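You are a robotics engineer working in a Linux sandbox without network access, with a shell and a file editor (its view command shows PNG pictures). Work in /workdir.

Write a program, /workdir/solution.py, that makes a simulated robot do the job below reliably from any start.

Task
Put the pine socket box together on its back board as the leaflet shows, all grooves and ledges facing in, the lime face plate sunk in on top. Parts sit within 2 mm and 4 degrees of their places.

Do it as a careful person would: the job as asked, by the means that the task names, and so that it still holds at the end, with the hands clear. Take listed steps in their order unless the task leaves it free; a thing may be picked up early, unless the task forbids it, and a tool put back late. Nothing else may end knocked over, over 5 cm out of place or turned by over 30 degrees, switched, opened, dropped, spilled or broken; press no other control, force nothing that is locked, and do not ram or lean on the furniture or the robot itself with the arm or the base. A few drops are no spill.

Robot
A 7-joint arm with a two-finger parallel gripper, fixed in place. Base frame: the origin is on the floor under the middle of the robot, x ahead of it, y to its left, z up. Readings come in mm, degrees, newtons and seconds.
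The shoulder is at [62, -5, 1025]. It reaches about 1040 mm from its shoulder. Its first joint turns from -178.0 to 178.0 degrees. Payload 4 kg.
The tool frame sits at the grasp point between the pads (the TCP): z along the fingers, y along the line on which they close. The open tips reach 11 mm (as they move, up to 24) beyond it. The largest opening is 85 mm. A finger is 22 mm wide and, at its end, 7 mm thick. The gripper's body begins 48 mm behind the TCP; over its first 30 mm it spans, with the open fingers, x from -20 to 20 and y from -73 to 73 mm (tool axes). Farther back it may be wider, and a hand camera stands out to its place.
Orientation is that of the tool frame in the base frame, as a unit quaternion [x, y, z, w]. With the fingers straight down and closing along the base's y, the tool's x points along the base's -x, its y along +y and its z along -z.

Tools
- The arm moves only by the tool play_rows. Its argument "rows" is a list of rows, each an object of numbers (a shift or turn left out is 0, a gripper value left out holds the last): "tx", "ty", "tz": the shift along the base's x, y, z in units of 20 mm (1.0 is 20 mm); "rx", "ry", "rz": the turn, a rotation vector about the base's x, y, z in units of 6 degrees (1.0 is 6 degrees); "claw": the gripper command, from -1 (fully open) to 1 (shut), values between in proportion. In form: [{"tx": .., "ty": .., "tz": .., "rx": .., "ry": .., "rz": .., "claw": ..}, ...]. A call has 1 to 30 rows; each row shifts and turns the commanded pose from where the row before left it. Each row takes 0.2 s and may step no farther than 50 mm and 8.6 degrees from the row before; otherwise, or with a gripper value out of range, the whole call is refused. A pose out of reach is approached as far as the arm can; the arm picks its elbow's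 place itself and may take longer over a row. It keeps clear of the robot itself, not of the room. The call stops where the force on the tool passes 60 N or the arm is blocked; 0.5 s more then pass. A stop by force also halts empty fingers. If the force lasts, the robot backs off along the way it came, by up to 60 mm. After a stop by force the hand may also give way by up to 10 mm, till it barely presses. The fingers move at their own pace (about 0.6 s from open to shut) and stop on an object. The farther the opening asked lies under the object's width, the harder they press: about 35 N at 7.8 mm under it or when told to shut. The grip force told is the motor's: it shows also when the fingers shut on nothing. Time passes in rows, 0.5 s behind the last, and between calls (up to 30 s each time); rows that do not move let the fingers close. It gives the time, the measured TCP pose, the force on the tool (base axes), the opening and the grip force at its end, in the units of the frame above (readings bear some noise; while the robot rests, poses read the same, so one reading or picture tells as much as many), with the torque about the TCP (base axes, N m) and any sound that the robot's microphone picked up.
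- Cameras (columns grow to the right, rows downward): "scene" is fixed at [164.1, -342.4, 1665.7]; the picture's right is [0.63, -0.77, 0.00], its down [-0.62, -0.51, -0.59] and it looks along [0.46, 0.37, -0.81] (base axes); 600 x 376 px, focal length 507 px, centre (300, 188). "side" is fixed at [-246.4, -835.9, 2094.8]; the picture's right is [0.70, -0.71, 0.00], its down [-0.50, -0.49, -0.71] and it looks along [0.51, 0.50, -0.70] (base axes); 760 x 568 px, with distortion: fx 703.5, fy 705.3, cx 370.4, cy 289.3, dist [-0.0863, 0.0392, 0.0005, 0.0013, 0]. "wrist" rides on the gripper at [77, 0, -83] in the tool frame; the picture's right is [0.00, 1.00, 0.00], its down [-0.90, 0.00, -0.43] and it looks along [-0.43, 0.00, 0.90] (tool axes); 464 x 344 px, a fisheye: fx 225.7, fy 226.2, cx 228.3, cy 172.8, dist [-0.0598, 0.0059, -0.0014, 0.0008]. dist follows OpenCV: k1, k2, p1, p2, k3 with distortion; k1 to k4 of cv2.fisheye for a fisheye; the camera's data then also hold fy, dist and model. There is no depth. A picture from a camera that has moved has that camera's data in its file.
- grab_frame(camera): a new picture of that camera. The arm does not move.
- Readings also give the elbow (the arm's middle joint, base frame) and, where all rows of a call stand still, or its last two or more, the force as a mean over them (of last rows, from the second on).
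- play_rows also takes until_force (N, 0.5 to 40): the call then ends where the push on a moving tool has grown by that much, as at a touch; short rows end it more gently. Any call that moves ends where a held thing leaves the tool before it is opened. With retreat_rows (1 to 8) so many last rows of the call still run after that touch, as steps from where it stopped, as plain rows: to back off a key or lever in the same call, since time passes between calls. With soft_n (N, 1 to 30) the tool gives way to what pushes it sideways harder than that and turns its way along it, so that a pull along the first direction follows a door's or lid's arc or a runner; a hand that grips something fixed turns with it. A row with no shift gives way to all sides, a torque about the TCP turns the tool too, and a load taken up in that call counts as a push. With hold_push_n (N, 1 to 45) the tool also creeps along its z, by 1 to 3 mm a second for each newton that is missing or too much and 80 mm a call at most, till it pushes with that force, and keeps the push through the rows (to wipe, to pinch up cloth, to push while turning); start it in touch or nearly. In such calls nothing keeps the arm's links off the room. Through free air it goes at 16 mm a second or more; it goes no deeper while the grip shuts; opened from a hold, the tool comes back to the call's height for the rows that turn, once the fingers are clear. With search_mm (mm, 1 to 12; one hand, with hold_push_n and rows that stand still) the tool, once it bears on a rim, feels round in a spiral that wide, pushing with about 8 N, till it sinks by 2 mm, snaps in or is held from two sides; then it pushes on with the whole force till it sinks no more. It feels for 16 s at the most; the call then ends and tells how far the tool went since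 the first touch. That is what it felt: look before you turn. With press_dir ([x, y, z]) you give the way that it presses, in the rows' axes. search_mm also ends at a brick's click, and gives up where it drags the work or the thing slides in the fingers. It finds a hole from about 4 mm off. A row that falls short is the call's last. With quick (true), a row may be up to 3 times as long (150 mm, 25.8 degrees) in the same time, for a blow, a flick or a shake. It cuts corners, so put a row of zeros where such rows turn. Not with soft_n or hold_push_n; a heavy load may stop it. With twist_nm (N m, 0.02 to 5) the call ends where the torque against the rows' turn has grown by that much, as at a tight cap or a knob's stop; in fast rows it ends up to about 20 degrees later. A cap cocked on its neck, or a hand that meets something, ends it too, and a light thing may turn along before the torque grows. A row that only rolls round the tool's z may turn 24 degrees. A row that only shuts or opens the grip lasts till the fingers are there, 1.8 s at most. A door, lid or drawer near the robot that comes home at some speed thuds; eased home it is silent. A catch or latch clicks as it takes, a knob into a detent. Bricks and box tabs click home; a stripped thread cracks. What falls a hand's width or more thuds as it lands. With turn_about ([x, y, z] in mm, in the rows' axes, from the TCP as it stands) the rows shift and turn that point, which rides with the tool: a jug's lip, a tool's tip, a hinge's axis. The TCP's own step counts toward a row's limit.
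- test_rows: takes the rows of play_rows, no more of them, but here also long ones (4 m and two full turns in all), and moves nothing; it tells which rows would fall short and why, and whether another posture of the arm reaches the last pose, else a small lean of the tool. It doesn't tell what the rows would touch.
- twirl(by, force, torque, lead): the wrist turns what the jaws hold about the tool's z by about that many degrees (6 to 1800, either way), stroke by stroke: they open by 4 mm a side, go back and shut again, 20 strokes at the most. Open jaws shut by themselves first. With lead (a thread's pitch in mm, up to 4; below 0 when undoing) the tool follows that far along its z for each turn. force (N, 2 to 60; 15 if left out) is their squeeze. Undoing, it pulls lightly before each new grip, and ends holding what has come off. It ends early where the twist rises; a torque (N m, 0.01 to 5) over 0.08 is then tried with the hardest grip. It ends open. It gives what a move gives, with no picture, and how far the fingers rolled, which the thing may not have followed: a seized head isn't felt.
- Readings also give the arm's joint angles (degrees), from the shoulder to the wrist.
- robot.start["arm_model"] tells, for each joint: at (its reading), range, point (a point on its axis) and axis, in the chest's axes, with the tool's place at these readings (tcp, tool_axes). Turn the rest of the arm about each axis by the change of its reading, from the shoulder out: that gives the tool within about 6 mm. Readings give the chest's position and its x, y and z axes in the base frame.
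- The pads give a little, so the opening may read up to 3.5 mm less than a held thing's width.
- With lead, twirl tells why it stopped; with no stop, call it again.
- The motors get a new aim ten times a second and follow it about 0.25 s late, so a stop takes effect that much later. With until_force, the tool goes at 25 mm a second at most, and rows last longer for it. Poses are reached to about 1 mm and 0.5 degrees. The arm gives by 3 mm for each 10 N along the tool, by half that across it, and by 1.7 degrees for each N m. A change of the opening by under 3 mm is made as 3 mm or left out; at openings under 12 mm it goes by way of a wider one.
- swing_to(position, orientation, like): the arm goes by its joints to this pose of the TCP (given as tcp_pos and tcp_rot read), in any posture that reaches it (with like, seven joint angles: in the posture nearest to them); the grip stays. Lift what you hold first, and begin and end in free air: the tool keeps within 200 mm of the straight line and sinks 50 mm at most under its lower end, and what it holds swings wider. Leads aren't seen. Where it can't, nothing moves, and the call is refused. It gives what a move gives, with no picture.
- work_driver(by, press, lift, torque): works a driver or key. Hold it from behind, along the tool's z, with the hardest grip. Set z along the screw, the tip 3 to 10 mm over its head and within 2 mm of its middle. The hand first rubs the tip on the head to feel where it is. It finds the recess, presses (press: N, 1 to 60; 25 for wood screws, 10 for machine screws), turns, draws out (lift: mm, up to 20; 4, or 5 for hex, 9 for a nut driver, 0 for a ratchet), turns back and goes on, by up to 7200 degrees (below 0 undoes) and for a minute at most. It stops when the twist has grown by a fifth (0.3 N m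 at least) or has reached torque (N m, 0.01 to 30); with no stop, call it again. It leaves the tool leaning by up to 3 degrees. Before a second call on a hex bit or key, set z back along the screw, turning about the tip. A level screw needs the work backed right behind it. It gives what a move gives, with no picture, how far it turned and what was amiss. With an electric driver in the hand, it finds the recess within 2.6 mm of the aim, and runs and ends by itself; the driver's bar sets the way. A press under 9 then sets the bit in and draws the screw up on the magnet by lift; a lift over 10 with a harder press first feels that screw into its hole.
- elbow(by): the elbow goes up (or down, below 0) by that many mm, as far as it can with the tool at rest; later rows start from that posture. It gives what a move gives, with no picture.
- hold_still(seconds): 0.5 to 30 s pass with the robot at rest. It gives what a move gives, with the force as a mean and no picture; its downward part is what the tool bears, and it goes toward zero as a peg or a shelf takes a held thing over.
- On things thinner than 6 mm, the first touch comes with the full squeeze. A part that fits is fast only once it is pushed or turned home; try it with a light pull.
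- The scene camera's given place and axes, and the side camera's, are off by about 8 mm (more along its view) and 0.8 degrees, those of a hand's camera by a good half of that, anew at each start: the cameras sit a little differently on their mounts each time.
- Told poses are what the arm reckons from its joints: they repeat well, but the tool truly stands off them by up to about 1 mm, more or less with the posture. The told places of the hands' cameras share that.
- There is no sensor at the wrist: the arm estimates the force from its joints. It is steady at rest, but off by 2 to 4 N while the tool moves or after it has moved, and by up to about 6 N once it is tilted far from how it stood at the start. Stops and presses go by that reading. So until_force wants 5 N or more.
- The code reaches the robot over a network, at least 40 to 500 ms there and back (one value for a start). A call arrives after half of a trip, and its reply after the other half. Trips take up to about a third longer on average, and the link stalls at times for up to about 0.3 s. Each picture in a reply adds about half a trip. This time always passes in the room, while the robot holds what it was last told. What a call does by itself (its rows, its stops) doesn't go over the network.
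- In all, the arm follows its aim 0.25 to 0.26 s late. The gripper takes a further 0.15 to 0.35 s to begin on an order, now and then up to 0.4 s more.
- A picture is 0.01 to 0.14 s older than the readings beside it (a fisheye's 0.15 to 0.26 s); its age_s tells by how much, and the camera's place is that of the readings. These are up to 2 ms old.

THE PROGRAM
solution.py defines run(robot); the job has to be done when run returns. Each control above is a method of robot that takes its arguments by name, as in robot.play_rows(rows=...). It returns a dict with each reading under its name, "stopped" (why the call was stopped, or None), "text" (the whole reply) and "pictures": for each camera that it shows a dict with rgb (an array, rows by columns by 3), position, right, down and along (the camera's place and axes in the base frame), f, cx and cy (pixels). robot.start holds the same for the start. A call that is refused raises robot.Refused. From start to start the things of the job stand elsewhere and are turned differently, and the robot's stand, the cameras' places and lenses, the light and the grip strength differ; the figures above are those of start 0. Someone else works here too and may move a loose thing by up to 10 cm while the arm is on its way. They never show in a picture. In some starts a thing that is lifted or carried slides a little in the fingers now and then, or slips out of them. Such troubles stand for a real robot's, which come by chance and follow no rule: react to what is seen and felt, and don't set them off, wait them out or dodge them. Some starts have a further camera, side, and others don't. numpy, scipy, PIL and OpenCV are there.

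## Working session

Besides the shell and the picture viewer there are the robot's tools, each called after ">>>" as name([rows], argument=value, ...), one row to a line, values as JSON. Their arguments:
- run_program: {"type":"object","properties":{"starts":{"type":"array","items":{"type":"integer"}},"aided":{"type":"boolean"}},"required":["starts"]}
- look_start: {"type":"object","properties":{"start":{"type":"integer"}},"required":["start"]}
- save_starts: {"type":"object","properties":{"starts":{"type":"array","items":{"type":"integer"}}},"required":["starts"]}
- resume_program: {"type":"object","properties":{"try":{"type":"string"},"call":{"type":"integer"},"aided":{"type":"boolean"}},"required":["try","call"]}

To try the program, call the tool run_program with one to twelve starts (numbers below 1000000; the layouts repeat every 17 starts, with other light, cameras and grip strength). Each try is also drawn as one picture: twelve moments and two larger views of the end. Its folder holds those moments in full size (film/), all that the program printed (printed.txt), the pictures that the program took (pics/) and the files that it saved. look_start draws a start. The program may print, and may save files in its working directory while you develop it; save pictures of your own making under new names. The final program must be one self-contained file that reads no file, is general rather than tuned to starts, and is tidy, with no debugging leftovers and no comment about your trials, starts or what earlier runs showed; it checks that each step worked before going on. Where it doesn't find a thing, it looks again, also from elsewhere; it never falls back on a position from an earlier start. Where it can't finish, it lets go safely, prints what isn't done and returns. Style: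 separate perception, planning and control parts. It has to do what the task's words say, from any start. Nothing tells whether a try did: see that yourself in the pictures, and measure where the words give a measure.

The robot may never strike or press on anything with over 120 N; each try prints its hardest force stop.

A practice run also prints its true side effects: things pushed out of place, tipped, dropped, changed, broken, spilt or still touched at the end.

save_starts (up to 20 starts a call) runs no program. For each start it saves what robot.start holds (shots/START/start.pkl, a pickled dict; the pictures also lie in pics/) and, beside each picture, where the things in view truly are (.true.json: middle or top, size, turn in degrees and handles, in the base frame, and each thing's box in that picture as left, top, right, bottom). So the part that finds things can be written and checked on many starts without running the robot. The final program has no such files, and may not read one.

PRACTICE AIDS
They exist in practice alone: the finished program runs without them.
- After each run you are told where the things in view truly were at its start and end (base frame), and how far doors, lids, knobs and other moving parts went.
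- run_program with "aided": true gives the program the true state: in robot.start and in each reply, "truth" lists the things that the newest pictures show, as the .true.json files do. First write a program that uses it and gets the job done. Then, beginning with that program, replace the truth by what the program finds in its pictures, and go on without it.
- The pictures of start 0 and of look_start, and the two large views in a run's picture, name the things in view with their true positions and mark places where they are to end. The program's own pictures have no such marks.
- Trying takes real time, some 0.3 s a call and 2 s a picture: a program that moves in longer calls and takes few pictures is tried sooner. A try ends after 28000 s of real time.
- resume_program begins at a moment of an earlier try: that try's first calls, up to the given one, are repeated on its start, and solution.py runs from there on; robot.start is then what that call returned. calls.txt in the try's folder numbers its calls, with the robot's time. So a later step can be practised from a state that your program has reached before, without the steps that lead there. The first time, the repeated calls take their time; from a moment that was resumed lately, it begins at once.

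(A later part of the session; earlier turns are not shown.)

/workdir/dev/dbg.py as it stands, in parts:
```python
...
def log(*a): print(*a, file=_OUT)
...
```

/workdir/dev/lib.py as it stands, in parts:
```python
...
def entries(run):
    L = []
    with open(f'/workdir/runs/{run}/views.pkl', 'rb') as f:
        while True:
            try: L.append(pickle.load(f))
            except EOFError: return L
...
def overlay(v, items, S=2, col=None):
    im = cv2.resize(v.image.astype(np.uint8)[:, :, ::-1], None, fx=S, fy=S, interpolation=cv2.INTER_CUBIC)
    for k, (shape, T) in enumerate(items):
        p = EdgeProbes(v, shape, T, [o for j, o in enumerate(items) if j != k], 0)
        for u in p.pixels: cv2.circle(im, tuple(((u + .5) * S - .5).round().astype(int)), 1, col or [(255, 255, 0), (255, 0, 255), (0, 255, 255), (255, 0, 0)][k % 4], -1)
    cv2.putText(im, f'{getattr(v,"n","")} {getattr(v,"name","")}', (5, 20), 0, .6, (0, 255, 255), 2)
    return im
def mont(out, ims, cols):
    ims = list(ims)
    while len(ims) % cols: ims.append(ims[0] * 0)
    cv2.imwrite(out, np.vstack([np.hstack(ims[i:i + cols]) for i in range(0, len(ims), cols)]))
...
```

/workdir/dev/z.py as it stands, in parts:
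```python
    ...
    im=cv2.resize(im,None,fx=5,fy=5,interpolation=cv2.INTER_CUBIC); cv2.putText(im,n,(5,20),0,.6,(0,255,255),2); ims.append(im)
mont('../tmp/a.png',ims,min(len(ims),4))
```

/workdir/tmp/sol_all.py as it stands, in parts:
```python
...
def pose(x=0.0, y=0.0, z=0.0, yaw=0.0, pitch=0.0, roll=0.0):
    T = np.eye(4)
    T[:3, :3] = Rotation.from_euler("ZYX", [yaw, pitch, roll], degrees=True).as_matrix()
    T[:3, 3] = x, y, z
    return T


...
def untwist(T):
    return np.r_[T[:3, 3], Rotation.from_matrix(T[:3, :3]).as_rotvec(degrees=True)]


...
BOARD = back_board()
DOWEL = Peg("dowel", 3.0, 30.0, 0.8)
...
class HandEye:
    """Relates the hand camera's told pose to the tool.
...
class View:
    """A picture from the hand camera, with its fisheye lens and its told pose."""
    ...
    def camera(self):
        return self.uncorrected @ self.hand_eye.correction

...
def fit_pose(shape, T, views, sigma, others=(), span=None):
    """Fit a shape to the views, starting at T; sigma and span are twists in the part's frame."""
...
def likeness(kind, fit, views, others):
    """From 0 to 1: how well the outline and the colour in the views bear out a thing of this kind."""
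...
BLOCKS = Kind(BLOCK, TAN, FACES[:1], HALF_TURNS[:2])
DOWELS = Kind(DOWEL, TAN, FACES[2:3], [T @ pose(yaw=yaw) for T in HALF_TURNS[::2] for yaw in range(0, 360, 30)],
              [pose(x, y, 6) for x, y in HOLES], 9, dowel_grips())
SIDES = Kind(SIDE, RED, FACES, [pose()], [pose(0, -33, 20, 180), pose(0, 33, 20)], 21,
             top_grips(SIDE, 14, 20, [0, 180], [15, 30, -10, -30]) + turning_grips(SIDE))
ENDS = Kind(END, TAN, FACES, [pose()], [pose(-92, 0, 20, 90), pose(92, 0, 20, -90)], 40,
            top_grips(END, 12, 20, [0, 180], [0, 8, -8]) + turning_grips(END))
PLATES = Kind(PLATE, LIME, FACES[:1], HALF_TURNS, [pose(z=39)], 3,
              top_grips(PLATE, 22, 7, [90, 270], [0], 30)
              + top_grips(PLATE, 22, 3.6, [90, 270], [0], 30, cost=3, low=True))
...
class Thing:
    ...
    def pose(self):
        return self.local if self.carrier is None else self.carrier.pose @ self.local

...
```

```bash
cd /workdir; cat > dev/s1.py <<'E'
import glob,re,collections
D=collections.defaultdict(list)
for f in sorted(glob.glob('/workdir/runs/02[1-7]*/log.txt'))+sorted(glob.glob('/workdir/runs/017*/log.txt')):
    kind=None
    for l in open(f):
        m=re.match(r'MOUNT (.*) #',l)
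        if m: kind=m.group(1)
        m=re.match(r'  seated (\w+) (v\d+) \[(.*?)\] ([\d./ ]+)',l)
        if m: D[kind,m.group(1)].append((float(m.group(4).split('/')[0]),f.split('/')[3],m.group(2),m.group(4).strip()))
for k,v in sorted(D.items()):
    v.sort(); print(k,len(v),'median',v[len(v)//2][0]); 
    for e in v[:10]: print('    ',e)
E
python3 dev/s1.py; echo; echo real slides; cat > dev/s2.py <<'E'
import glob,re
import numpy as np
for f in sorted(glob.glob('/workdir/runs/0*/log.txt')):
    kind=None; L=open(f).read().split('\n')
    for l in L:
        m=re.match(r'MOUNT (.*) #',l)
        if m: kind=m.group(1)
        m=re.match(r'  hold (v\d+) \[(.*?)\] ([\d.]+)/\d+ \[(.*?)\] ([\d.]+)/',l)
        if m:
            a=np.array(m.group(2).split(),float); b=np.array(m.group(4).split(),float); sa,sb=float(m.group(3)),float(m.group(5))
            if sb>sa+0.08 and np.linalg.norm(b[:3])>2.5: print(f.split('/')[3],kind,m.group(1),a[:3],sa,b,sb)
E
python3 dev/s2.py | cut -c1-170 | tail -70
```

```text
('dowel', 'True') 115 median 0.79
     (0.6, '022_start61', 'v40', '0.60/44 0.58/42')
     (0.61, '027_start72', 'v39', '0.61/44 0.56/44')
     (0.63, '027_start75', 'v74', '0.63/44 0.59/44')
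     (0.64, '021_start47', 'v71', '0.64/44 0.64/42')
     (0.65, '027_start73', 'v40', '0.65/44 0.64/42')
     (0.66, '023_start62', 'v44', '0.66/44 0.68/40')
     (0.68, '022_start58', 'v39', '0.68/44 0.68/44')
     (0.69, '017_start52', 'v39', '0.69/44 0.69/44')
     (0.69, '021_start47', 'v58', '0.69/44 0.69/44')
     (0.69, '021_start56', 'v49', '0.69/44 0.69/44')
('end piece', 'False') 1 median 0.9
     (0.9, '023_start57', 'v78', '0.90/248 0.90/248 0.51/213')
('end piece', 'True') 38 median 0.89
     (0.66, '023_start57', 'v80', '0.66/485 0.66/471 0.46/467')
     (0.8, '017_start48', 'v79', '0.80/244 0.81/242 0.42/213')
     (0.83, '017_start48', 'v69', '0.83/273 0.83/273 0.39/216')
     (0.84, '023_start55', 'v79', '0.84/242 0.84/242 0.49/213')
     (0.84, '027_start74', 'v68', '0.84/285 0.84/285 0.54/215')
     (0.85, '017_start50', 'v75', '0.85/274 0.85/274 0.50/179')
     (0.85, '023_start58', 'v91', '0.85/244 0.85/244 0.57/208')
     (0.85, '027_start73', 'v69', '0.85/243 0.85/243 0.43/238')
     (0.86, '017_start54', 'v77', '0.86/304 0.86/304 0.61/242')
     (0.86, '027_start75', 'v112', '0.86/246 0.86/246 0.43/215')
('face plate', 'True') 19 median 0.73
     (0.69, '027_start69', 'v128', '0.69/737 0.69/734')
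     (0.69, '027_start76', 'v82', '0.69/748 0.69/748')
     (0.72, '023_start55', 'v86', '0.72/755 0.72/755')
     (0.72, '027_start70', 'v84', '0.72/755 0.72/755')
     (0.72, '027_start72', 'v111', '0.72/792 0.72/792')
     (0.72, '027_start73', 'v83', '0.72/755 0.72/755')
     (0.73, '023_start58', 'v98', '0.73/753 0.73/753')
     (0.73, '023_start62', 'v101', '0.73/783 0.73/783')
     (0.73, '023_start63', 'v96', '0.73/755 0.73/755')
     (0.73, '027_start71', 'v89', '0.73/753 0.73/753')
('long side', 'False') 11 median 0.61
     (0.44, '027_start72', 'v57', '0.44/577 0.80/599 0.36/616')
     (0.45, '027_start72', 'v64', '0.45/418 0.82/418 0.40/274')
     (0.51, '027_start75', 'v85', '0.51/615 0.54/613 0.59/516')
     (0.52, '027_start69', 'v70', '0.52/1306 0.57/1362 0.41/1148')
     (0.54, '027_start69', 'v89', '0.54/1261 0.64/1332 0.45/1083')
     (0.61, '027_start69', 'v68', '0.61/631 0.61/630 0.45/553')
     (0.61, '027_start72', 'v71', '0.61/418 0.82/414 0.39/250')
     (0.81, '027_start72', 'v59', '0.81/1349 0.82/1339 0.27/1264')
     (0.83, '027_start69', 'v87', '0.83/603 0.83/603 0.52/509')
     (0.84, '027_start72', 'v66', '0.84/1164 0.84/1156 0.30/1023')
('long side', 'True') 50 median 0.82
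     (0.45, '027_start75', 'v87', '0.45/1197 0.48/1336 0.48/891')
     (0.76, '017_start48', 'v51', '0.76/551 0.76/550 0.60/556')
     (0.76, '017_start48', 'v58', '0.76/650 0.76/650 0.60/545')
     (0.76, '027_start74', 'v50', '0.76/626 0.76/626 0.59/590')
     (0.77, '023_start57', 'v60', '0.77/613 0.76/613 0.62/510')
     (0.77, '023_start58', 'v63', '0.77/629 0.77/629 0.65/506')
     (0.77, '024_start64', 'v30', '0.77/560 0.77/560 0.55/578')
     (0.78, '027_start73', 'v51', '0.78/630 0.78/630 0.59/579')
     (0.78, '027_start74', 'v57', '0.78/743 0.78/743 0.64/585')
     (0.79, '022_start61', 'v51', '0.79/606 0.79/609 0.57/509')

real slides
015_start44 dowel v293 [0.96 0.03 0.91] 0.8 [ 4.94  0.21 -4.21 -0.47  5.47  0.02] 0.91
015_start44 dowel v294 [0.84 0.21 1.03] 0.75 [ 4.98  0.18 -4.26  0.09  5.34 -0.  ] 0.92
015_start44 dowel v296 [0.83 0.26 1.01] 0.75 [ 6.04  0.02 -5.47  0.09  7.55 -0.01] 0.85
015_start44 dowel v297 [0.88 0.05 1.16] 0.77 [ 5.34  0.03 -4.47 -0.02  5.53  0.  ] 0.88
015_start44 dowel v298 [0.83 0.05 1.12] 0.7 [ 5.14  0.06 -4.38 -0.03  5.6   0.  ] 0.86
015_start44 dowel v302 [1.02 0.08 0.85] 0.52 [-1.79  0.47  7.78 -0.23  7.8   0.02] 0.63
015_start44 dowel v306 [0.86 0.03 1.05] 0.72 [ 5.31 -0.02 -4.4  -0.01  6.52  0.  ] 0.89
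015_start44 dowel v307 [ 0.61 -0.08  1.04] 0.65 [-3.    0.02  3.87 -0.04 10.26  0.  ] 0.83
015_start44 dowel v308 [ 0.63  0.1  -0.01] 0.55 [ 5.34  0.12 -4.4   0.04  6.44 -0.  ] 0.9
015_start44 dowel v309 [0.77 0.12 1.1 ] 0.72 [ 4.2   0.1  -3.08  0.02  5.63 -0.  ] 0.91
015_start44 dowel v313 [0.71 0.02 1.03] 0.56 [-2.51  0.45  8.74 -0.42  8.26  0.03] 0.71
015_start44 dowel v315 [1.01 0.1  1.2 ] 0.59 [ 0.57  0.14  4.9  -0.07  9.93  0.01] 0.7
015_start44 dowel v318 [ 0.81 -0.39 -0.19] 0.55 [-1.56  0.02  7.63 -0.4   7.55  0.03] 0.68
015_start44 dowel v319 [ 0.89 -0.04  1.2 ] 0.69 [ 6.18 -0.14 -5.53 -0.11  7.46  0.01] 0.89
015_start44 dowel v320 [1.08 0.29 1.04] 0.73 [ 6.16  0.03 -5.55 -0.04  7.    0.  ] 0.94
015_start44 dowel v321 [0.78 0.04 1.3 ] 0.76 [ 6.17 -0.03 -5.5  -0.02  7.68  0.  ] 0.9
015_start44 dowel v322 [0.79 0.11 1.3 ] 0.76 [ 6.14 -0.04 -5.54 -0.08  7.42  0.01] 0.91
015_start44 dowel v323 [ 0.93 -0.02  1.25] 0.74 [ 6.11 -0.06 -5.44 -0.18  7.35  0.01] 0.94
015_start44 dowel v324 [0.87 0.25 0.47] 0.63 [ 6.14  0.04 -5.45 -0.04  7.25  0.  ] 0.93
015_start44 dowel v325 [ 0.45 -0.01 -0.74] 0.72 [ 6.17 -0.12 -5.44 -0.32  7.31  0.02] 0.95
015_start44 dowel v326 [0.81 0.16 0.33] 0.66 [ 6.12  0.04 -5.36  0.01  7.24 -0.  ] 0.97
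015_start44 dowel v332 [0.89 0.13 0.66] 0.71 [ 6.41 -0.09 -6.47  0.11  6.33 -0.01] 0.85
015_start44 dowel v345 [0.88 0.29 0.55] 0.63 [ 5.38 -0.06 -4.54  0.1   5.96 -0.01] 0.92
015_start44 dowel v348 [0.92 0.37 0.25] 0.6 [ 5.15  0.01 -4.13  0.2   5.2  -0.01] 0.89
015_start44 dowel v354 [1.13 0.08 0.35] 0.48 [-0.15  0.4   6.13 -0.32  8.81  0.02] 0.7
015_start44 dowel v358 [0.54 0.01 0.86] 0.73 [ 5.56 -0.04 -5.36 -0.13  6.75  0.01] 0.84
015_start44 dowel v359 [0.55 0.05 0.86] 0.75 [ 5.61  0.06 -5.58 -0.16  6.35  0.01] 0.91
015_start44 dowel v360 [0.63 0.12 0.88] 0.75 [ 7.09  0.   -7.46 -0.04  7.1   0.  ] 0.95
015_start44 dowel v362 [0.72 0.13 0.82] 0.75 [ 6.99  0.05 -7.32 -0.04  7.47  0.  ] 0.96
015_start44 dowel v363 [ 0.66 -0.01  0.91] 0.71 [ 4.23  0.   -3.53  0.04  5.37 -0.  ] 0.84
015_start44 dowel v364 [0.73 0.07 0.88] 0.75 [ 4.23  0.09 -3.53 -0.02  5.35  0.  ] 0.92
015_start44 dowel v365 [0.58 0.04 1.03] 0.77 [ 7.08 -0.   -7.34  0.03  7.82 -0.  ] 0.92
015_start44 dowel v374 [0.02 0.34 0.63] 0.55 [-1.44  0.39  7.62 -0.42  8.    0.03] 0.65
015_start44 dowel v376 [-0.01  0.33  0.4 ] 0.48 [ 4.31  0.13 -2.47  0.08  4.82 -0.  ] 0.85
015_start44 dowel v378 [0.12 0.34 0.64] 0.5 [-1.48  0.4   8.02 -0.45  8.75  0.03] 0.65
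015_start44 dowel v380 [-0.07  0.24 -0.47] 0.43 [-2.36  0.44  9.58 -0.4   7.86  0.03] 0.73
015_start44 dowel v384 [0.68 0.06 0.8 ] 0.7 [ 6.36 -0.06 -6.32 -0.02  7.66  0.  ] 0.89
015_start44 dowel v385 [0.76 0.12 0.8 ] 0.71 [ 7.29  0.08 -7.44  0.12  7.61 -0.01] 0.87
015_start44 dowel v387 [0.65 0.1  0.9 ] 0.72 [ 7.01  0.03 -7.3  -0.14  7.55  0.01] 0.93
015_start44 dowel v389 [0.77 0.18 0.91] 0.82 [ 7.13  0.03 -7.3  -0.08  7.35  0.  ] 0.92
015_start44 dowel v391 [0.9  0.23 0.84] 0.72 [ 7.28  0.03 -7.34  0.06  7.11 -0.  ] 0.9
015_start45 dowel v18 [ 0.38  0.34 -0.18] 0.7 [ 3.89  0.26 -1.94 -0.18  9.03  0.01] 0.79
015_start45 dowel v31 [ 0.53  0.84 -0.22] 0.7 [ 3.15  0.33 -0.97  0.13  8.7  -0.01] 0.82
015_start45 dowel v36 [1.12 0.3  0.48] 0.67 [ 6.52  0.38 -3.73 -0.2  10.94  0.02] 0.76
015_start45 dowel v37 [0.41 0.13 0.78] 0.49 [ 5.24  0.78 -6.02 -0.38  8.45  0.03] 0.66
015_start45 dowel v38 [-0.42 -0.03  1.  ] 0.53 [ 4.95  0.34 -4.37 -0.09  2.01  0.  ] 0.63
015_start48 dowel v23 [ 0.6   0.37 -0.16] 0.63 [-0.85 -0.14  5.61  0.25  5.41 -0.01] 0.75
015_start48 dowel v24 [ 0.56  0.24 -0.14] 0.65 [-0.87 -0.18  5.64  0.18  5.26 -0.01] 0.76
015_start49 dowel v26 [ 0.02 -0.32  0.34] 0.68 [-2.88  0.35  0.33  0.33 12.3  -0.03] 0.83
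015_start49 dowel v30 [ 0.82 -0.29  0.21] 0.67 [ 5.14  0.05 -5.45 -0.68  3.37  0.02] 0.79
015_start49 dowel v32 [ 0.62 -0.14  0.2 ] 0.67 [-2.95  0.03  1.49 -0.35 12.2   0.04] 0.86
017_start54 end piece v68 [-0.56  0.22 -1.98] 0.72 [-0.1   0.1  -4.12 -0.07  0.01  0.14] 0.8
021_start55 dowel v40 [-2.29 -0.12 -0.  ] 0.46 [-5.67  0.12  0.    0.    0.04 -0.  ] 0.73
021_start55 dowel v42 [ 0.1  -0.08  0.  ] 0.55 [ 4.46 -0.96 -0.    0.    0.02  0.  ] 0.78
021_start55 dowel v43 [ 0.31 -0.34 -0.  ] 0.51 [ 3.06 -0.69 -0.   -0.   -0.05 -0.  ] 0.69
021_start55 dowel v44 [-0.38  0.16 -0.  ] 0.51 [ 4.42  0.34  0.   -0.   -0.01  0.  ] 0.62
023_start59 long side v218 [7.36 5.71 0.03] 0.63 [ 2.05  5.62  0.   -0.74 -0.33  2.89] 0.89
024_start59 long side v1024 [-0.33  0.58  0.03] 0.81 [-9.08  0.53  0.08  0.04  0.35  0.  ] 0.93
024_start59 long side v1243 [-0.03  0.52  0.17] 0.83 [ 1.65e+01  8.90e-01  3.10e-01  1.00e-02 -4.90e-01  2.24e+00] 0.95
024_start59 long side v1312 [-0.    0.92  0.  ] 0.82 [ 8.14  0.87  0.04 -0.26 -0.15  0.24] 0.95
024_start59 long side v1389 [ 0.21  0.09 -0.01] 0.85 [ 8.98  0.11  0.03 -0.21 -0.17  0.59] 0.95
024_start59 long side v1594 [-3.6   3.87  0.28] 0.73 [-0.51  3.67  0.29 -0.41  0.13 -1.4 ] 0.89
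024_start59 long side v1596 [-0.63 -0.26  0.09] 0.72 [-17.44  -0.73   0.26  -0.35   0.58   1.24] 0.88
027_start69 dowel v48 [ 0.63  0.18 -0.38] 0.77 [ 1.73  0.24 -6.27  0.16  1.31 -0.  ] 0.87
027_start72 dowel v38 [-0.95 -0.27 -0.  ] 0.55 [ 0.03 -0.22 -9.1  -0.   -0.01  0.  ] 0.65
027_start73 dowel v20 [-0.95  0.38 -0.  ] 0.53 [-0.01  0.32 -8.38  0.   -0.   -0.  ] 0.62
027_start74 dowel v38 [ 0.37 -0.14 -0.  ] 0.52 [ 0.    0.05 -9.28 -0.   -0.02  0.  ] 0.64
027_start75 dowel v25 [-0.56  0.27  0.28] 0.48 [-3.1  -0.15  2.68 -0.12  3.02  0.  ] 0.58
027_start75 dowel v27 [-0.56  0.05 -0.01] 0.52 [ 4.03  0.27 -0.47  0.3   7.92 -0.02] 0.69
027_start75 dowel v52 [ 0.43 -0.03 -0.08] 0.66 [-0.91  0.28 -9.3   0.24 -1.86  0.  ] 0.77
```

```bash
cd /workdir; cat > dev/s3.py <<'E'
import glob,re
import numpy as np
R=[]
for f in sorted(glob.glob('/workdir/runs/02[2-7]*/log.txt')):
    kind=None; L=open(f).read().split('\n'); cs=None
    for l in L:
        m=re.match(r'MOUNT (.*) #',l)
        if m: kind=m.group(1)
        if l.startswith('  pick #'): cs=[] if kind=='dowel' and 'low False final True' in l else None; tries=0
        m=re.match(r'  hold (v\d+) \[(.*?)\] ([\d.]+)/\d+ \[(.*?)\] ([\d.]+)/',l)
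        if m and cs is not None:
            a=np.array(m.group(2).split(),float); b=np.array(m.group(4).split(),float); sa,sb=float(m.group(3)),float(m.group(5))
            far=sb>sa+0.08-0.1*max(0,np.linalg.norm(a[:2])-0.8); cs.append((b if far else a)[:3]*(max(sa,sb)>0.4))
        if l.startswith('  lower False') and cs is not None: tries+=1
        m=re.match(r'  release \[(.*?)\]',l)
        if m and cs is not None:
            r=np.array(m.group(1).split(),float); e=r[:2]-np.sign(r[:2])*[60,33]; y=np.radians(r[3]); e=np.array([[np.cos(y),np.sin(y)],[-np.sin(y),np.cos(y)]])@e
            c=np.cumsum(cs,0); R.append(np.r_[tries,e,e-c[-1,:2],e-c[-1,:2]+c[0,:2],e-c[-1,:2]+c[1,:2],c[-1,2]]); cs=None
R=np.array(R); np.set_printoptions(precision=2,suppress=True,linewidth=200)
print(len(R),np.bincount(R[:,0].astype(int)))
print('cols: tries, all pics xy, pick only xy, first pic xy, two pics xy, z')
for S in (R,R[R[:,0]==0],R[R[:,0]>0]): print(len(S),S.mean(0),S.std(0))
print(R[R[:,0]>0])
E
python3 dev/s3.py
```

```text
78 [69  5  2  1  1]
cols: tries, all pics xy, pick only xy, first pic xy, two pics xy, z
78 [ 0.21  0.03 -0.01 -0.16 -0.21  0.05 -0.15  0.08 -0.05 -0.25] [0.67 0.33 0.34 0.67 0.5  0.55 0.45 0.48 0.39 1.9 ]
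69 [ 0.    0.03 -0.03 -0.13 -0.21  0.07 -0.15  0.08 -0.06 -0.28] [0.   0.32 0.33 0.64 0.5  0.56 0.46 0.49 0.38 2.  ]
9 [ 1.78  0.02  0.17 -0.38 -0.22 -0.09 -0.15  0.04 -0.   -0.04] [1.03 0.4  0.37 0.82 0.49 0.45 0.36 0.43 0.43 0.76]
[[ 1.    0.11  0.27 -1.06  0.47 -0.27  0.4  -0.28  0.54  0.  ]
 [ 1.   -0.05  0.08 -0.88  0.02 -0.59 -0.24 -0.37  0.06  0.  ]
 [ 3.   -0.55  1.    0.28 -0.6  -0.32 -0.22  0.05  0.38 -0.  ]
 [ 1.   -0.71  0.07 -1.57 -0.99 -0.51 -0.85 -0.5  -0.75 -1.8 ]
 [ 4.    0.1  -0.38 -0.2  -0.43 -0.2  -0.37 -0.21 -0.71  1.42]
 [ 2.    0.6   0.12  1.24 -0.75  0.78 -0.39  0.91  0.07  0.  ]
 [ 1.    0.49  0.34 -0.58  0.51  0.56  0.25  0.58  0.39  0.  ]
 [ 1.    0.15  0.3  -0.96 -0.26 -0.37 -0.04 -0.02  0.13  0.  ]
 [ 2.    0.01 -0.22  0.35  0.03  0.1   0.13  0.2  -0.12  0.  ]]
```

```bash
cd /workdir/dev; cat > zo.py <<'E'
from lib import *
import sys
# zo.py run n... : zoom between the fingers, raw above, believed outline below
E=entries(sys.argv[1]); a=[]; b=[]
K={k.name:k for k in (BLOCKS,DOWELS,SIDES,ENDS,PLATES)}
for n in map(int,sys.argv[2:]):
    e=E[n]; h=HandEye(); h.offset,h.mount,h.correction=e['he']; v=View(e['pic'],h,e['gap']); v.n=n; v.name=e['name']
    items=[(BOARD,e['board'])]+[(K[t[0]].shape,t[1]) for t in e['things']]
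    for L,it in ((a,[]),(b,items)):
        im=overlay(v,it,6)[175*6:245*6,205*6:250*6].copy(); cv2.putText(im,str(n),(5,20),0,.6,(0,255,255),2); L.append(im)
mont('../tmp/a.png',a+b,len(a))
E
python3 zo.py 027_start75 43 44 45 46 47 49 52
```

```text
(no output)
```

View /workdir/tmp/a.png

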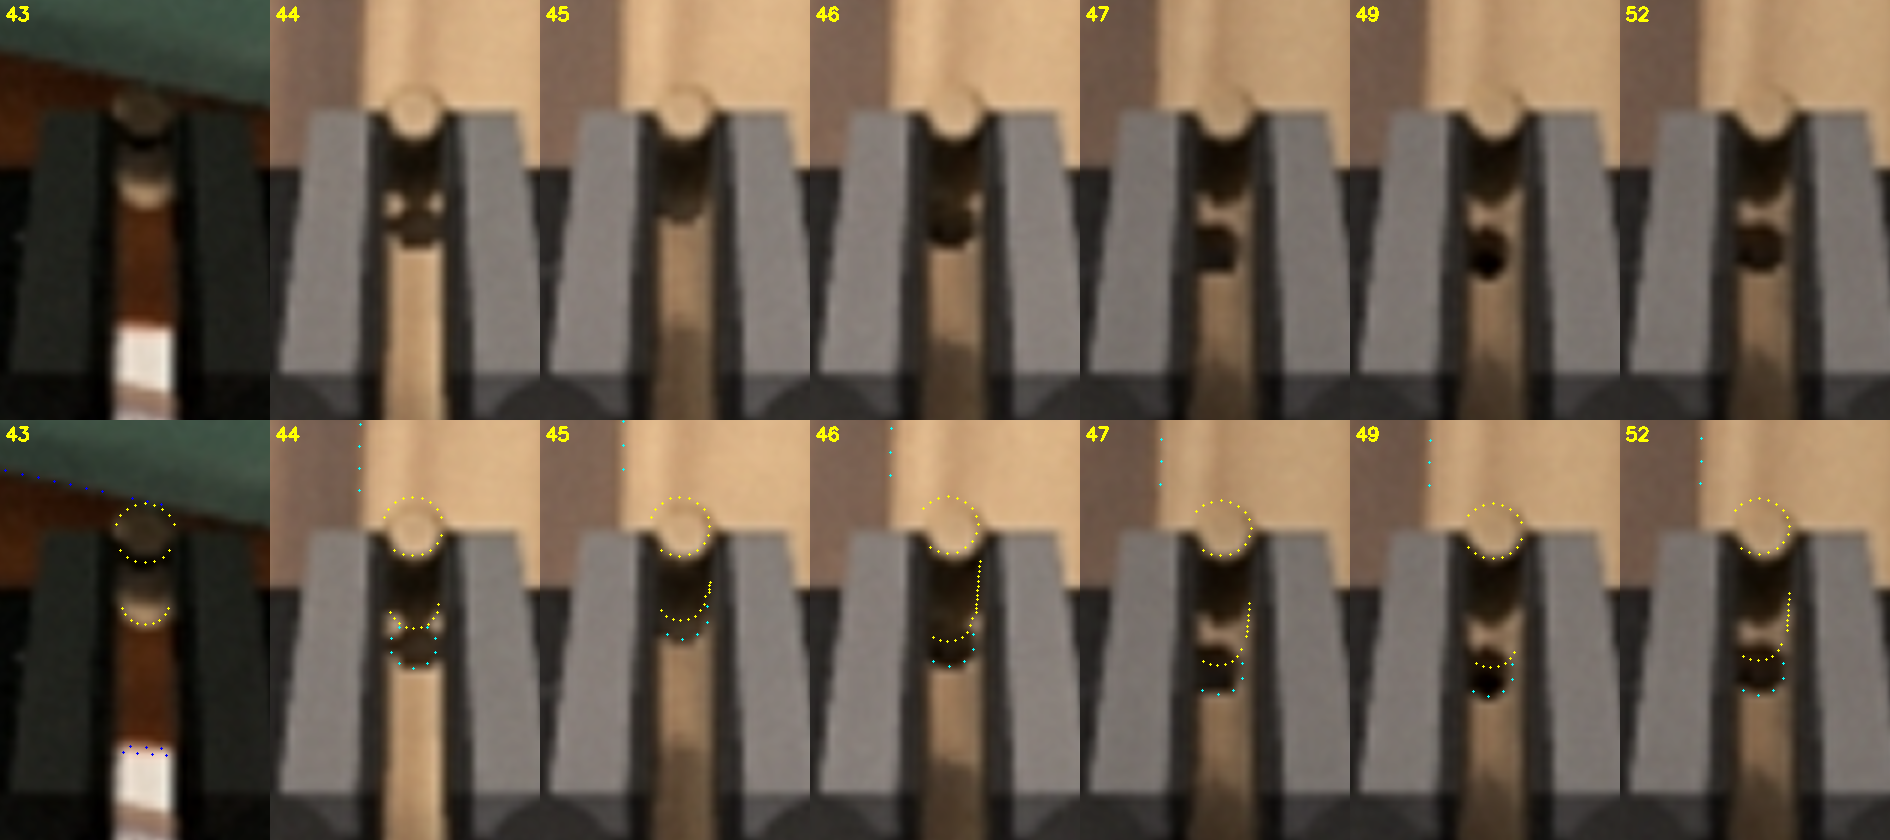

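```bash
cd /workdir/dev; cat > d1.py <<'E'
from lib import *
K={k.name:k for k in (BLOCKS,DOWELS,SIDES,ENDS,PLATES)}
R=[]
for run in ['027_start%d'%s for s in range(69,77)]+['023_start55','023_start57','023_start58','023_start62']:
    E=entries(run)
    for e in E:
        if e['board'] is None or e['name'] in('survey',): continue
        h=HandEye(); h.offset,h.mount,h.correction=e['he']; v=View(e['pic'],h,e['gap'])
        if norm(v.camera[:3,3]-e['board'][:3,3])>230: continue
        th=e['things']
        if any(t[0]=='long side' and t[3] for t in th): continue
        for s,seat in enumerate(DOWELS.seats):
            T=e['board']@seat
            if any(t[0]=='long side' and t[2] is not None and norm(t[1][:2,3]-T[:2,3])<65 for t in th): continue
            there=any(t[0]=='dowel' and t[2]==s for t in th)
            others=[(BOARD,e['board'])]+[(K[t[0]].shape,t[1]) for t in th if not(t[0]=='dowel' and t[2]==s)]
            f=fit_pose(DOWEL,T,[v],(1.5,)*6,others)
            if f.count<36: continue
            d=v.camera[:3,3]-T[:3,3]; ang=np.degrees(np.arctan2(norm(d[:2]),d[2]))
            bad=(run[-2:]=='72' and s==3) or (run[-2:]=='75' and s==0)
            R.append((run,e['n'],s,there,bad and there,ang,likeness(DOWELS,f,[v],others),norm(untwist(inv(T)@f.pose)[:3]),norm(d)))
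pickle.dump(R,open('../tmp/d1.pkl','wb'))
for lo,hi in((0,15),(15,25),(25,35),(35,45),(45,70)):
    for name,sel in(('seated',lambda r:r[3] and not r[4]),('empty',lambda r:not r[3]),('bad',lambda r:r[4])):
        x=np.array([r[6] for r in R if sel(r) and lo<=r[5]<hi])
        if len(x): print(lo,hi,name,len(x),np.percentile(x,[0,5,25,50,75,95,100]))
print([(r[0][-2:],r[1],round(r[5]),round(r[6],2)) for r in R if r[4]])
E
python3 d1.py
```

```text
0 15 seated 9 [0.68 0.69 0.71 0.73 0.81 0.85 0.88]
0 15 empty 25 [0.25 0.33 0.39 0.52 0.57 0.59 0.6 ]
0 15 bad 1 [0.8 0.8 0.8 0.8 0.8 0.8 0.8]
15 25 seated 129 [0.   0.67 0.77 0.79 0.82 0.86 0.91]
15 25 empty 99 [0.24 0.31 0.42 0.48 0.52 0.57 0.63]
15 25 bad 4 [0.45 0.45 0.45 0.53 0.61 0.63 0.63]
25 35 seated 124 [0.65 0.72 0.76 0.79 0.82 0.87 0.92]
25 35 empty 157 [0.21 0.3  0.36 0.4  0.45 0.49 0.57]
25 35 bad 8 [0.38 0.4  0.45 0.45 0.47 0.5  0.51]
35 45 seated 57 [0.   0.1  0.75 0.79 0.82 0.88 0.92]
35 45 empty 60 [0.15 0.23 0.36 0.42 0.47 0.55 0.62]
35 45 bad 2 [0.32 0.32 0.35 0.38 0.42 0.44 0.45]
45 70 seated 48 [0.71 0.76 0.8  0.83 0.85 0.91 0.92]
45 70 empty 78 [0.05 0.06 0.1  0.28 0.41 0.51 0.58]
[('72', 39, 22, 0.61), ('72', 50, 24, 0.63), ('75', 53, 12, 0.8), ('75', 54, 30, 0.44), ('75', 55, 37, 0.45), ('75', 56, 37, 0.32), ('75', 57, 26, 0.49), ('75', 58, 29, 0.51), ('75', 59, 29, 0.46), ('75', 60, 22, 0.46), ('75', 64, 26, 0.45), ('75', 65, 29, 0.45), ('75', 66, 29, 0.46), ('75', 67, 29, 0.38), ('75', 68, 22, 0.45)]
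```

```bash
cd /workdir; awk '/pick #223/{p=1} p' runs/027_start69/log.txt | cut -c1-170 | grep -vE "^    find|^  spot" | head -120
```

```text
  pick #223 cost 11.5 w6/24 low True final True at [557.78 -44.35 780.25  80.36 -45.    -0.  ]
    #225 t=432 5 {'until_force': 8} p=[557.4 -44.4 784.1] F=[-0.3  1.5  1.4] gap=24.7  
  home_in err [-0.01  0.11 -0.15] [-0.28 -0.15 -0.45]
    #229 t=437 8 {'until_force': 5} p=[557.6 -44.7 779.4] F=[-1.1  1.5  4.7] gap=24.3  
  hold v47 [-0.35 -0.14  0.3  -0.11 -1.56 -0.  ] 0.81/29 [-0.36 -0.1   0.6   0.1  -1.99  0.  ] 0.80/29 
  hold v48 [ 0.63  0.18 -0.38 -0.04  0.29  0.  ] 0.77/30 [ 1.73  0.24 -6.27  0.16  1.31 -0.  ] 0.87/30 
  box [ 0.04  0.96  0.   -0.14] 0.88/224
  hold v49 [-0.2  -0.02 -0.21 -0.1   0.89  0.  ] 0.83/29 [-0.29 -0.11 -5.91  0.11  6.92 -0.  ] 0.89/34 
  box [ 0.33 -0.27  0.   -0.02] 0.89/224
  home_in err [ 0.07 -0.2   0.32] [-0.08 -0.28  0.49]
    #248 t=467 10 {'until_force': 5} p=[ 590.9 -105.3  791.3] F=[0.7 1.5 0.5] gap=6.1  
    #249 t=469 8 {'until_force': 6} p=[ 591.3 -105.5  780.8] F=[-0.5  1.4  1.8] gap=6.1  
  down -6.6 [-0.23 -0.32 -6.59  0.2  -0.27 -0.15]
  lower True [-0.23 -0.32 -6.59  0.2  -0.27 -0.15]
  release [-60.36 -33.17  -0.59 -29.8   -0.27  -0.15] [-0.5  1.4  1.8]
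  seated True v50 [-0.08  0.44 -0.34 -0.24 -0.32 -0.  ] 0.70/44 0.70/40 
MOUNT long side #255 t=475 q=[-43.  49. -12.  92. -47.  54. 128.]
  pick #281 cost 1.0 w14/38 low False final True at [ 607.49 -222.44  783.98 -168.08    0.      0.  ]
    #283 t=546 5 {'until_force': 8} p=[ 607.5 -222.3  787.6] F=[-1.7  2.2 -0.5] gap=38.0  
  home_in err [-0.13  0.11  0.01] [0.31 0.14 0.22]
  hold v57 [-0.08 -0.24 -0.13  0.2   0.12  0.04] 0.81/110 [-0.02 -0.28 -0.57  0.09 -0.    0.05] 0.80/114 
  hold v58 [ 0.07  0.31 -0.99  0.31  0.08 -0.21] 0.85/116 [ 0.11  0.26 -1.41  0.17  0.   -0.2 ] 0.85/115 
  box [-0.96  0.37 -0.   -0.15] 0.90/115
  hold v59 [ 0.04  0.08 -0.06  0.04 -0.08 -0.06] 0.86/115 [ 0.08  0.04 -0.42 -0.05 -0.19 -0.05] 0.86/114 
  box [-0.01 -0.15 -0.   -0.01] 0.89/111
  home_in err [ 0.08 -0.12  0.27] [ 0.04  0.05 -0.06]
    #302 t=570 10 {'until_force': 5} p=[602.6 -40.9 816. ] F=[-2.5  0.6 -0.5] gap=14.1  
    #303 t=574 16 {'until_force': 6} p=[603.1 -40.4 799.1] F=[0.3 0.2 1.7] gap=14.1 stopped in row 16: the force on the tool changed by as much as was asked; the commande
  down -1.2 [-0.42  0.15 -1.22  0.27  0.16  0.2 ]
  lower True [-0.42  0.15 -1.22  0.27  0.16  0.2 ]
  release [   0.42  -33.15   18.78 -179.73    0.16    0.2 ] [0.3 0.2 1.7]
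  box [ 0.09 -0.26 -0.   -0.12] 0.89/327
  seated True v61 [-0.63  0.04  0.32  0.63 -0.03  0.58] 0.82/603 0.82/603 0.68/503 
MOUNT long side #312 t=585 q=[-13.  30. -13. 102.   9.  49.  -4.]
  pick #319 cost 1.7 w14/38 low False final True at [ 559.68 -336.81  783.98  145.91   -0.      0.  ]
    #321 t=607 5 {'until_force': 8} p=[ 559.3 -336.4  787.3] F=[-2.1  0.7 -1.2] gap=38.4  
  home_in err [-0.07 -0.22 -0.35] [ 0.12 -0.19  0.02]
  hold v64 [ 0.05  0.1   0.3  -0.   -0.14  0.13] 0.86/118 [-0.14  0.05 -0.55 -0.11  0.55  0.13] 0.85/120 
  hold v65 [ 0.16 -0.01  0.09  0.11 -0.37 -0.05] 0.86/117 [ 0.11 -0.06 -0.55  0.01 -0.13 -0.07] 0.84/120 
  box [0.09 0.12 0.   0.48] 0.91/292
  hold v66 [-0.06  0.05  0.03  0.07 -0.08 -0.  ] 0.87/117 [-0.14  0.03 -0.51  0.02  0.11 -0.01] 0.86/120 
  box [ 0.04 -0.44 -0.    0.01] 0.91/281
  home_in err [-0.03 -0.39 -0.29] [0.3  0.25 0.13]
    #340 t=633 10 {'until_force': 5} p=[537.5 -15.7 817.2] F=[-1.9  0.6  1.1] gap=14.1 stopped in row 10: the force on the tool changed by as much as was asked; the comma
    #341 t=636 10 {'until_force': 7} p=[538.5 -15.3 814.5] F=[-1.5  0.5  1.9] gap=14.1 stopped in row 10: the force on the tool changed by as much as was asked; the comma
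    #342 t=638 16 {'until_force': 6} p=[538.6 -14.6 813.2] F=[-1.3  1.7  0.8] gap=14.1 stopped in row 5: the force on the tool changed by as much as was asked; the comman
  down 14.8 [ 0.67 -1.21 14.77  0.35  0.2  -0.06]
    #343 t=640 15 {'until_force': 10} p=[537.9 -14.8 812.1] F=[-0.3  1.5  1.6] gap=14.1 stopped in row 6: the force on the tool changed by as much as was asked; the comma
  down 13.7 [ 0.5  -0.54 13.65  0.36  0.12 -0.14]
    #344 t=642 14 {'until_force': 16} p=[538.2 -13.8 809.8] F=[-0.8  2.9  1.2] gap=14.1 stopped in row 10: the force on the tool changed by as much as was asked; the comm
  down 11.3 [ 1.6  -0.74 11.31  0.35 -0.13  0.1 ]
  lower True [ 1.6  -0.74 11.31  0.35 -0.13  0.1 ]
  release [ 1.6  32.26 31.31  0.35 -0.13  0.1 ] [-0.8  2.9  1.2]
  box [-0.39  0.82  0.    0.5 ] 0.87/743
  seated False v68 [ 2.55 -0.22  9.13  0.76  1.03 -0.9 ] 0.61/631 0.61/630 0.45/553 
  box [-0.01  0.05  0.   -0.02] 0.89/1208
  seated False v70 [ 2.39 -0.23  4.77  1.06 -0.44 -0.77] 0.52/1306 0.57/1362 0.41/1148 
!! UNSEATED long side
MOUNT long side #360 t=663 q=[-13.  45.  -8.  80.   8.  76.   2.]
  SEEK long side #360 v71
    hunt long side v71x4 0.58 [536.62 -24.33 789.66  90.7    4.63  -0.4 ] 
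    hunt long side v71x8 0.92 [537.04 -22.06 788.33  89.81   6.95   0.01] 
  FOUND [537.04 -22.06 788.33  89.81   6.95   0.01] 
  pick #404 cost 1.0 w14/38 low False final True at [537.23  -4.25 809.17 -90.26  -7.11  -0.22]
    #406 t=785 5 {'until_force': 8} p=[537.   -4.4 813. ] F=[-2.3  1.4 -0.4] gap=37.6  
  home_in err [-0.03 -0.23  0.2 ] [-0.03 -0.35  0.03]
  hold v83 [ 0.09 -0.16  0.14  0.06  0.14 -0.16] 0.83/110 [-0.31 -0.2   2.55 -0.12  1.96 -0.17] 0.80/109 
  hold v84 [ 0.17  0.1  -0.07  0.34 -0.34  0.05] 0.83/116 [ 0.15  0.11  0.69  0.42 -0.27  0.06] 0.84/114 
  box [ 0.31 -0.35 -0.   -0.03] 0.92/272
  hold v85 [-0.15  0.11  0.34  0.41 -0.04  0.01] 0.83/116 [-0.09  0.05 -0.23  0.26 -0.21  0.01] 0.82/118 
  box [-0.12 -0.02 -0.   -0.01] 0.92/254
  home_in err [-0.3   0.   -0.17] [ 0.55  0.14 -0.53]
    #424 t=807 10 {'until_force': 5} p=[537.5 -10.7 818.5] F=[-1.3  0.9  1.6] gap=14.1 stopped in row 10: the force on the tool changed by as much as was asked; the comma
    #425 t=810 10 {'until_force': 7} p=[537.5 -11.3 813.4] F=[-1.3  2.1  5.7] gap=14.1  
    #426 t=812 15 {'until_force': 6} p=[537.1  -8.7 808.7] F=[-2.2  3.4  1.5] gap=14.1 stopped in row 7: the force on the tool changed by as much as was asked; the comman
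  down 10.3 [ 2.19 -0.93 10.25  0.39  0.31 -0.32]
    #427 t=813 12 {'until_force': 10} p=[537.5  -8.9 808.8] F=[-2.3  3.8  1.7] gap=14.1 stopped in row 6: the force on the tool changed by as much as was asked; the comma
  down 10.3 [ 2.06 -1.15 10.31  0.23  0.14  0.  ]
    #428 t=816 12 {'until_force': 16} p=[537.6  -8.7 808.5] F=[-2.   2.6  2.3] gap=14.1 stopped in row 9: the force on the tool changed by as much as was asked; the comma
  down 10.0 [ 2.22 -1.29 10.03  0.23  0.23 -0.08]
  lower True [ 2.22 -1.29 10.03  0.23  0.23 -0.08]
  release [ 2.22 31.71 30.03  0.23  0.23 -0.08] [-2.   2.6  2.3]
  box [-0.01  0.46  0.    0.  ] 0.90/716
  seated False v87 [ 1.42 -0.94 13.21  0.15  5.68  0.15] 0.83/603 0.83/603 0.52/509 
  box [-0.06 -0.14 -0.    0.03] 0.89/1181
  seated False v89 [ 2.48 -0.45  5.69  1.26  0.81  0.01] 0.54/1261 0.64/1332 0.45/1083 
!! UNSEATED long side
MOUNT long side #444 t=837 q=[-1. 44. 12. 80. -4. 76. 13.]
  SEEK long side #444 v90
    hunt long side v90x4 0.92 [537.63 -22.74 788.39  90.76   7.05  -0.1 ] 
  FOUND [537.63 -22.74 788.39  90.76   7.05  -0.1 ] 
  pick #472 cost 1.0 w14/38 low False final True at [537.26 -32.72 816.66  90.23  10.77  -0.86]
    #475 t=905 5 {'until_force': 8} p=[537.8 -32.7 820.5] F=[-1.9  1.2  0. ] gap=38.4  
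  home_in err [-0.27  0.05 -0.24] [-0.26 -0.98  0.14]
  hold v98 [ 0.26 -0.01 -1.72  0.13 -4.2   0.09] 0.82/110 [ 0.22 -0.04 -2.17  0.05 -4.16  0.08] 0.82/110 
  hold v99 [-0.04  0.07 -0.41  0.33  0.03 -0.06] 0.81/110 [ 0.13  0.16  0.58  0.53 -0.46 -0.05] 0.79/110 
  box [ 0.19 -0.2   0.   -0.13] 0.88/247
  hold v100 [-0.03  0.04  0.06  0.08 -0.07 -0.01] 0.82/110 [-0.12  0.01 -0.52 -0.03  0.17  0.  ] 0.82/110 
  box [ 0.17 -0.04  0.   -0.03] 0.92/237
  home_in err [ 0.11  0.19 -0.08] [ 0.13 -0.49 -0.45]
    #493 t=926 10 {'until_force': 5} p=[537.5 -39.  821.8] F=[-1.5  0.4  0.8] gap=14.1 stopped in row 10: the force on the tool changed by as much as was asked; the comma
    #494 t=928 10 {'until_force': 7} p=[537.1 -38.9 821.1] F=[-3.   1.3  2. ] gap=14.1 stopped in row 8: the force on the tool changed by as much as was asked; the comman
  lower False [-1.61 -0.44 20.99 -0.08  0.46  0.11]
  hold v101 [ 1.61  0.13 -1.26  0.45  0.34 -0.07] 0.79/110 [ 1.46  0.07 -2.11  0.25  0.81 -0.06] 0.80/110 
  box [-0.28 -0.08 -0.    0.01] 0.89/238
  home_in err [ 0.02  0.05 -0.13] [-0.74  0.18 -0.61]
    #502 t=939 10 {'until_force': 5} p=[536.8 -39.7 817.5] F=[-3.   0.1 -1.2] gap=14.1  
    #503 t=943 16 {'until_force': 6} p=[536.8 -39.9 802.2] F=[-1.8  0.4  1. ] gap=14.1 stopped in row 14: the force on the tool changed by as much as was asked; the comma
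  down 0.3 [-0.13 -0.09  0.34 -0.21 -0.18  0.05]
  lower True [-0.13 -0.09  0.34 -0.21 -0.18  0.05]
  release [-0.13 32.91 20.34 -0.21 -0.18  0.05] [-1.8  0.4  1. ]
  box [-0.23  0.16 -0.    0.16] 0.88/693
  seated True v103 [ 0.17 -0.44 -0.71  0.05 -0.6  -0.42] 0.85/541 0.85/541 0.59/472 
MOUNT end piece #514 t=956 q=[-14.  33. -14. 107.  11.  41.  -7.]
  pick #536 cost 3.2 w12/36 low False final True at [393.33 165.84 784.02 -60.93  -0.    -0.  ]
    #538 t=997 5 {'until_force': 8} p=[393.3 165.2 787. ] F=[-1.9  0.5  1.4] gap=36.1  
  home_in err [-0.19  0.12 -0.16] [ 0.27 -0.24  0.08]
  hold v110 [-0.23 -0.1   0.51 -0.1  -0.52 -0.26] 0.91/96 [-0.23 -0.1   0.51 -0.11 -0.53 -0.25] 0.91/96 
  hold v111 [ 0.34  0.06 -0.59  0.17 -0.05 -0.05] 0.91/97 [ 0.43  0.05 -0.88  0.16  0.   -0.07] 0.92/98 
  box [ 0.65  0.12  0.   -0.14] 0.77/682
```

```bash
cd /workdir; cat > dev/s4.py <<'E'
import glob,re,sys
import numpy as np
want=sys.argv[1]; n=0; free=0; D=[]
for f in sorted(glob.glob('/workdir/runs/%s*/log.txt'%sys.argv[2])):
    kind=None; seq=[]
    for l in open(f):
        m=re.match(r'MOUNT (.*) #',l)
        if m: kind=m.group(1)
        if kind!=want: continue
        if l.startswith('  home_in'): seq=[]
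        m=re.match(r"    #(\d+) t=\S+ \d+ \{'until_force': (\d+)\} p=\[(.*?)\] F=\[(.*?)\] gap=\S+ (stopped)?",l)
        if m: seq.append((int(m.group(2)),float(m.group(3).split()[2]),bool(m.group(5))))
        m=re.match(r'  lower (\w+) \[(.*?)\]',l)
        if m:
            n+=1; r=np.array(m.group(2).split(),float)
            if len(seq)==2 and not seq[0][2] and m.group(1)=='True': free+=1; D.append(r)
            else: print(f.split('/')[3],m.group(1),' '.join(f"{a}N:{z:.0f}{'!' if s else ''}" for a,z,s in seq),r[:3])
np.set_printoptions(precision=2,suppress=True)
print(n,free,np.mean(D,0),np.std(D,0))
E
python3 dev/s4.py 'long side' '02[1-7]'; python3 dev/s4.py 'long side' '017';  python3 dev/s4.py 'end piece' '02[1-7]'; python3 dev/s4.py 'end piece' '017'
```

```text
024_start67 True 5N:817! 7N:809 6N:799! [ 0.   -0.53 -1.03]
027_start69 True 5N:817! 7N:814! 6N:813! 10N:812! 16N:810! [ 1.6  -0.74 11.31]
027_start69 True 5N:818! 7N:813 6N:809! 10N:809! 16N:808! [ 2.22 -1.29 10.03]
027_start69 False 5N:822! 7N:821! [-1.61 -0.44 20.99]
027_start72 True 5N:817 5N:812 6N:812! 10N:812! 16N:798 [ 1.62  3.38 -0.58]
027_start75 True 5N:815 6N:804! 10N:804! 16N:803 [-0.32 -1.76  2.83]
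41 35 [-0.09  0.12 -0.37  0.02  0.02  0.02] [0.23 0.49 0.84 0.16 0.2  0.15]
017_start44 False 5N:817! 7N:815 [-0.58 -0.52 21.  ]
017_start44 False 5N:818! 7N:818! [-0.32 -0.85 21.  ]
017_start44 True 5N:816 7N:807 6N:799! [0.44 0.01 1.99]
12 9 [ 0.03  0.1  -0.03 -0.07 -0.17  0.08] [0.38 0.43 0.53 0.16 0.27 0.13]
023_start55 False 5N:838! 7N:838! [-0.83  0.12 40.  ]
023_start55 False 5N:838! 7N:838! [-1.54e+00  2.00e-02  4.00e+01]
027_start74 False 5N:838 5N:838! 7N:838! [-1.84e+00  3.00e-02  4.00e+01]
027_start74 True 5N:835 5N:827 6N:799! [-0.06 -0.09  0.26]
30 26 [-0.02  0.04 -0.08  0.03 -0.03  0.  ] [0.45 0.29 0.51 0.19 0.14 0.11]
017_start48 False 5N:839! 7N:839! [ 1.4 -0.4 40. ]
017_start48 False 5N:839! 7N:839! [ 1.57 -0.07 40.  ]
017_start48 False 5N:840! 7N:839! [ 0.99  0.   40.  ]
017_start54 False 5N:833 [ 0.16  0.11 40.  ]
14 10 [-0.01  0.14  0.11 -0.05  0.   -0.03] [0.31 0.28 0.73 0.15 0.14 0.15]
```

```bash
cd /workdir/dev; cat > d2.py <<'E'
from lib import *
import collections
K={k.name:k for k in (BLOCKS,DOWELS,SIDES,ENDS,PLATES)}
R=collections.defaultdict(list)
for run in ['027_start%d'%s for s in (70,71,73,74,76)]+['023_start55','023_start58','023_start62','023_start63','017_start50','017_start52','017_start54']:
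    E=entries(run)
    for e in E:
        if e['name']!='check': continue
        h=HandEye(); h.offset,h.mount,h.correction=e['he']; v=View(e['pic'],h,e['gap']); th=e['things']
        n=sum(t[2] is not None for t in th)
        for t in th:
            if t[2] is None: continue
            k=K[t[0]]; others=[(BOARD,e['board'])]+[(K[o[0]].shape,o[1]) for o in th if o is not t]
            f=fit_pose(k.shape,t[1],[v],(1.5,)*6,others); off=untwist(inv(t[1])@f.pose)
            fl=likeness(k,fit_pose(k.shape,t[1]@pose(yaw=180),[v],(1.5,)*6,others),[v],others) if k.handed else 0
            R[t[0],n].append((f.support,likeness(k,f,[v],others),f.count,norm(off[:3]),norm(off[3:]),fl))
for k,x in sorted(R.items()):
    x=np.array(x); print(k,len(x),'sup',np.percentile(x[:,0],[0,50]),'lik',np.percentile(x[:,1],[0,10,50]),'cnt',np.percentile(x[:,2],[0,50]),'off',x[:,3].max().round(2),x[:,4].max().round(2),'flip-lead',(x[:,5]-x[:,1]).max().round(2))
E
python3 d2.py
```

```text
('dowel', 5) 48 sup [0.   0.32] lik [0.   0.   0.32] cnt [ 0. 22.] off 1.3 2.22 flip-lead 0.0
('dowel', 6) 48 sup [0. 0.] lik [0. 0. 0.] cnt [0. 0.] off 0.0 0.0 flip-lead 0.0
('dowel', 7) 48 sup [0. 0.] lik [0. 0. 0.] cnt [0. 0.] off 0.0 0.0 flip-lead 0.0
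('dowel', 8) 48 sup [0. 0.] lik [0. 0. 0.] cnt [0. 0.] off 0.0 0.0 flip-lead 0.0
('dowel', 9) 48 sup [0. 0.] lik [0. 0. 0.] cnt [0. 0.] off 0.0 0.0 flip-lead 0.0
('end piece', 7) 12 sup [0.9  0.96] lik [0.63 0.79 0.96] cnt [121. 146.] off 1.49 1.66 flip-lead -0.26
('end piece', 8) 24 sup [0.   0.43] lik [0.   0.   0.26] cnt [ 0. 60.] off 1.28 1.45 flip-lead 0.0
('end piece', 9) 24 sup [0.72 0.91] lik [0.   0.   0.83] cnt [32. 59.] off 2.51 2.23 flip-lead 0.0
('face plate', 9) 12 sup [0.71 0.74] lik [0.71 0.72 0.74] cnt [369. 408.] off 1.39 1.5 flip-lead -0.71
('long side', 5) 12 sup [0.76 0.83] lik [0.62 0.74 0.81] cnt [372. 402.] off 1.37 0.6 flip-lead -0.06
('long side', 6) 24 sup [0.76 0.83] lik [0.74 0.77 0.83] cnt [231.  385.5] off 1.36 1.26 flip-lead -0.05
('long side', 7) 24 sup [0.78 0.91] lik [0.78 0.81 0.91] cnt [138. 175.] off 2.24 2.1 flip-lead -0.18
('long side', 8) 24 sup [0.79 0.91] lik [0.79 0.8  0.91] cnt [138. 174.] off 2.19 2.0 flip-lead -0.16
('long side', 9) 24 sup [0.63 0.85] lik [0.49 0.62 0.8 ] cnt [102.  165.5] off 1.98 3.62 flip-lead 0.04
```

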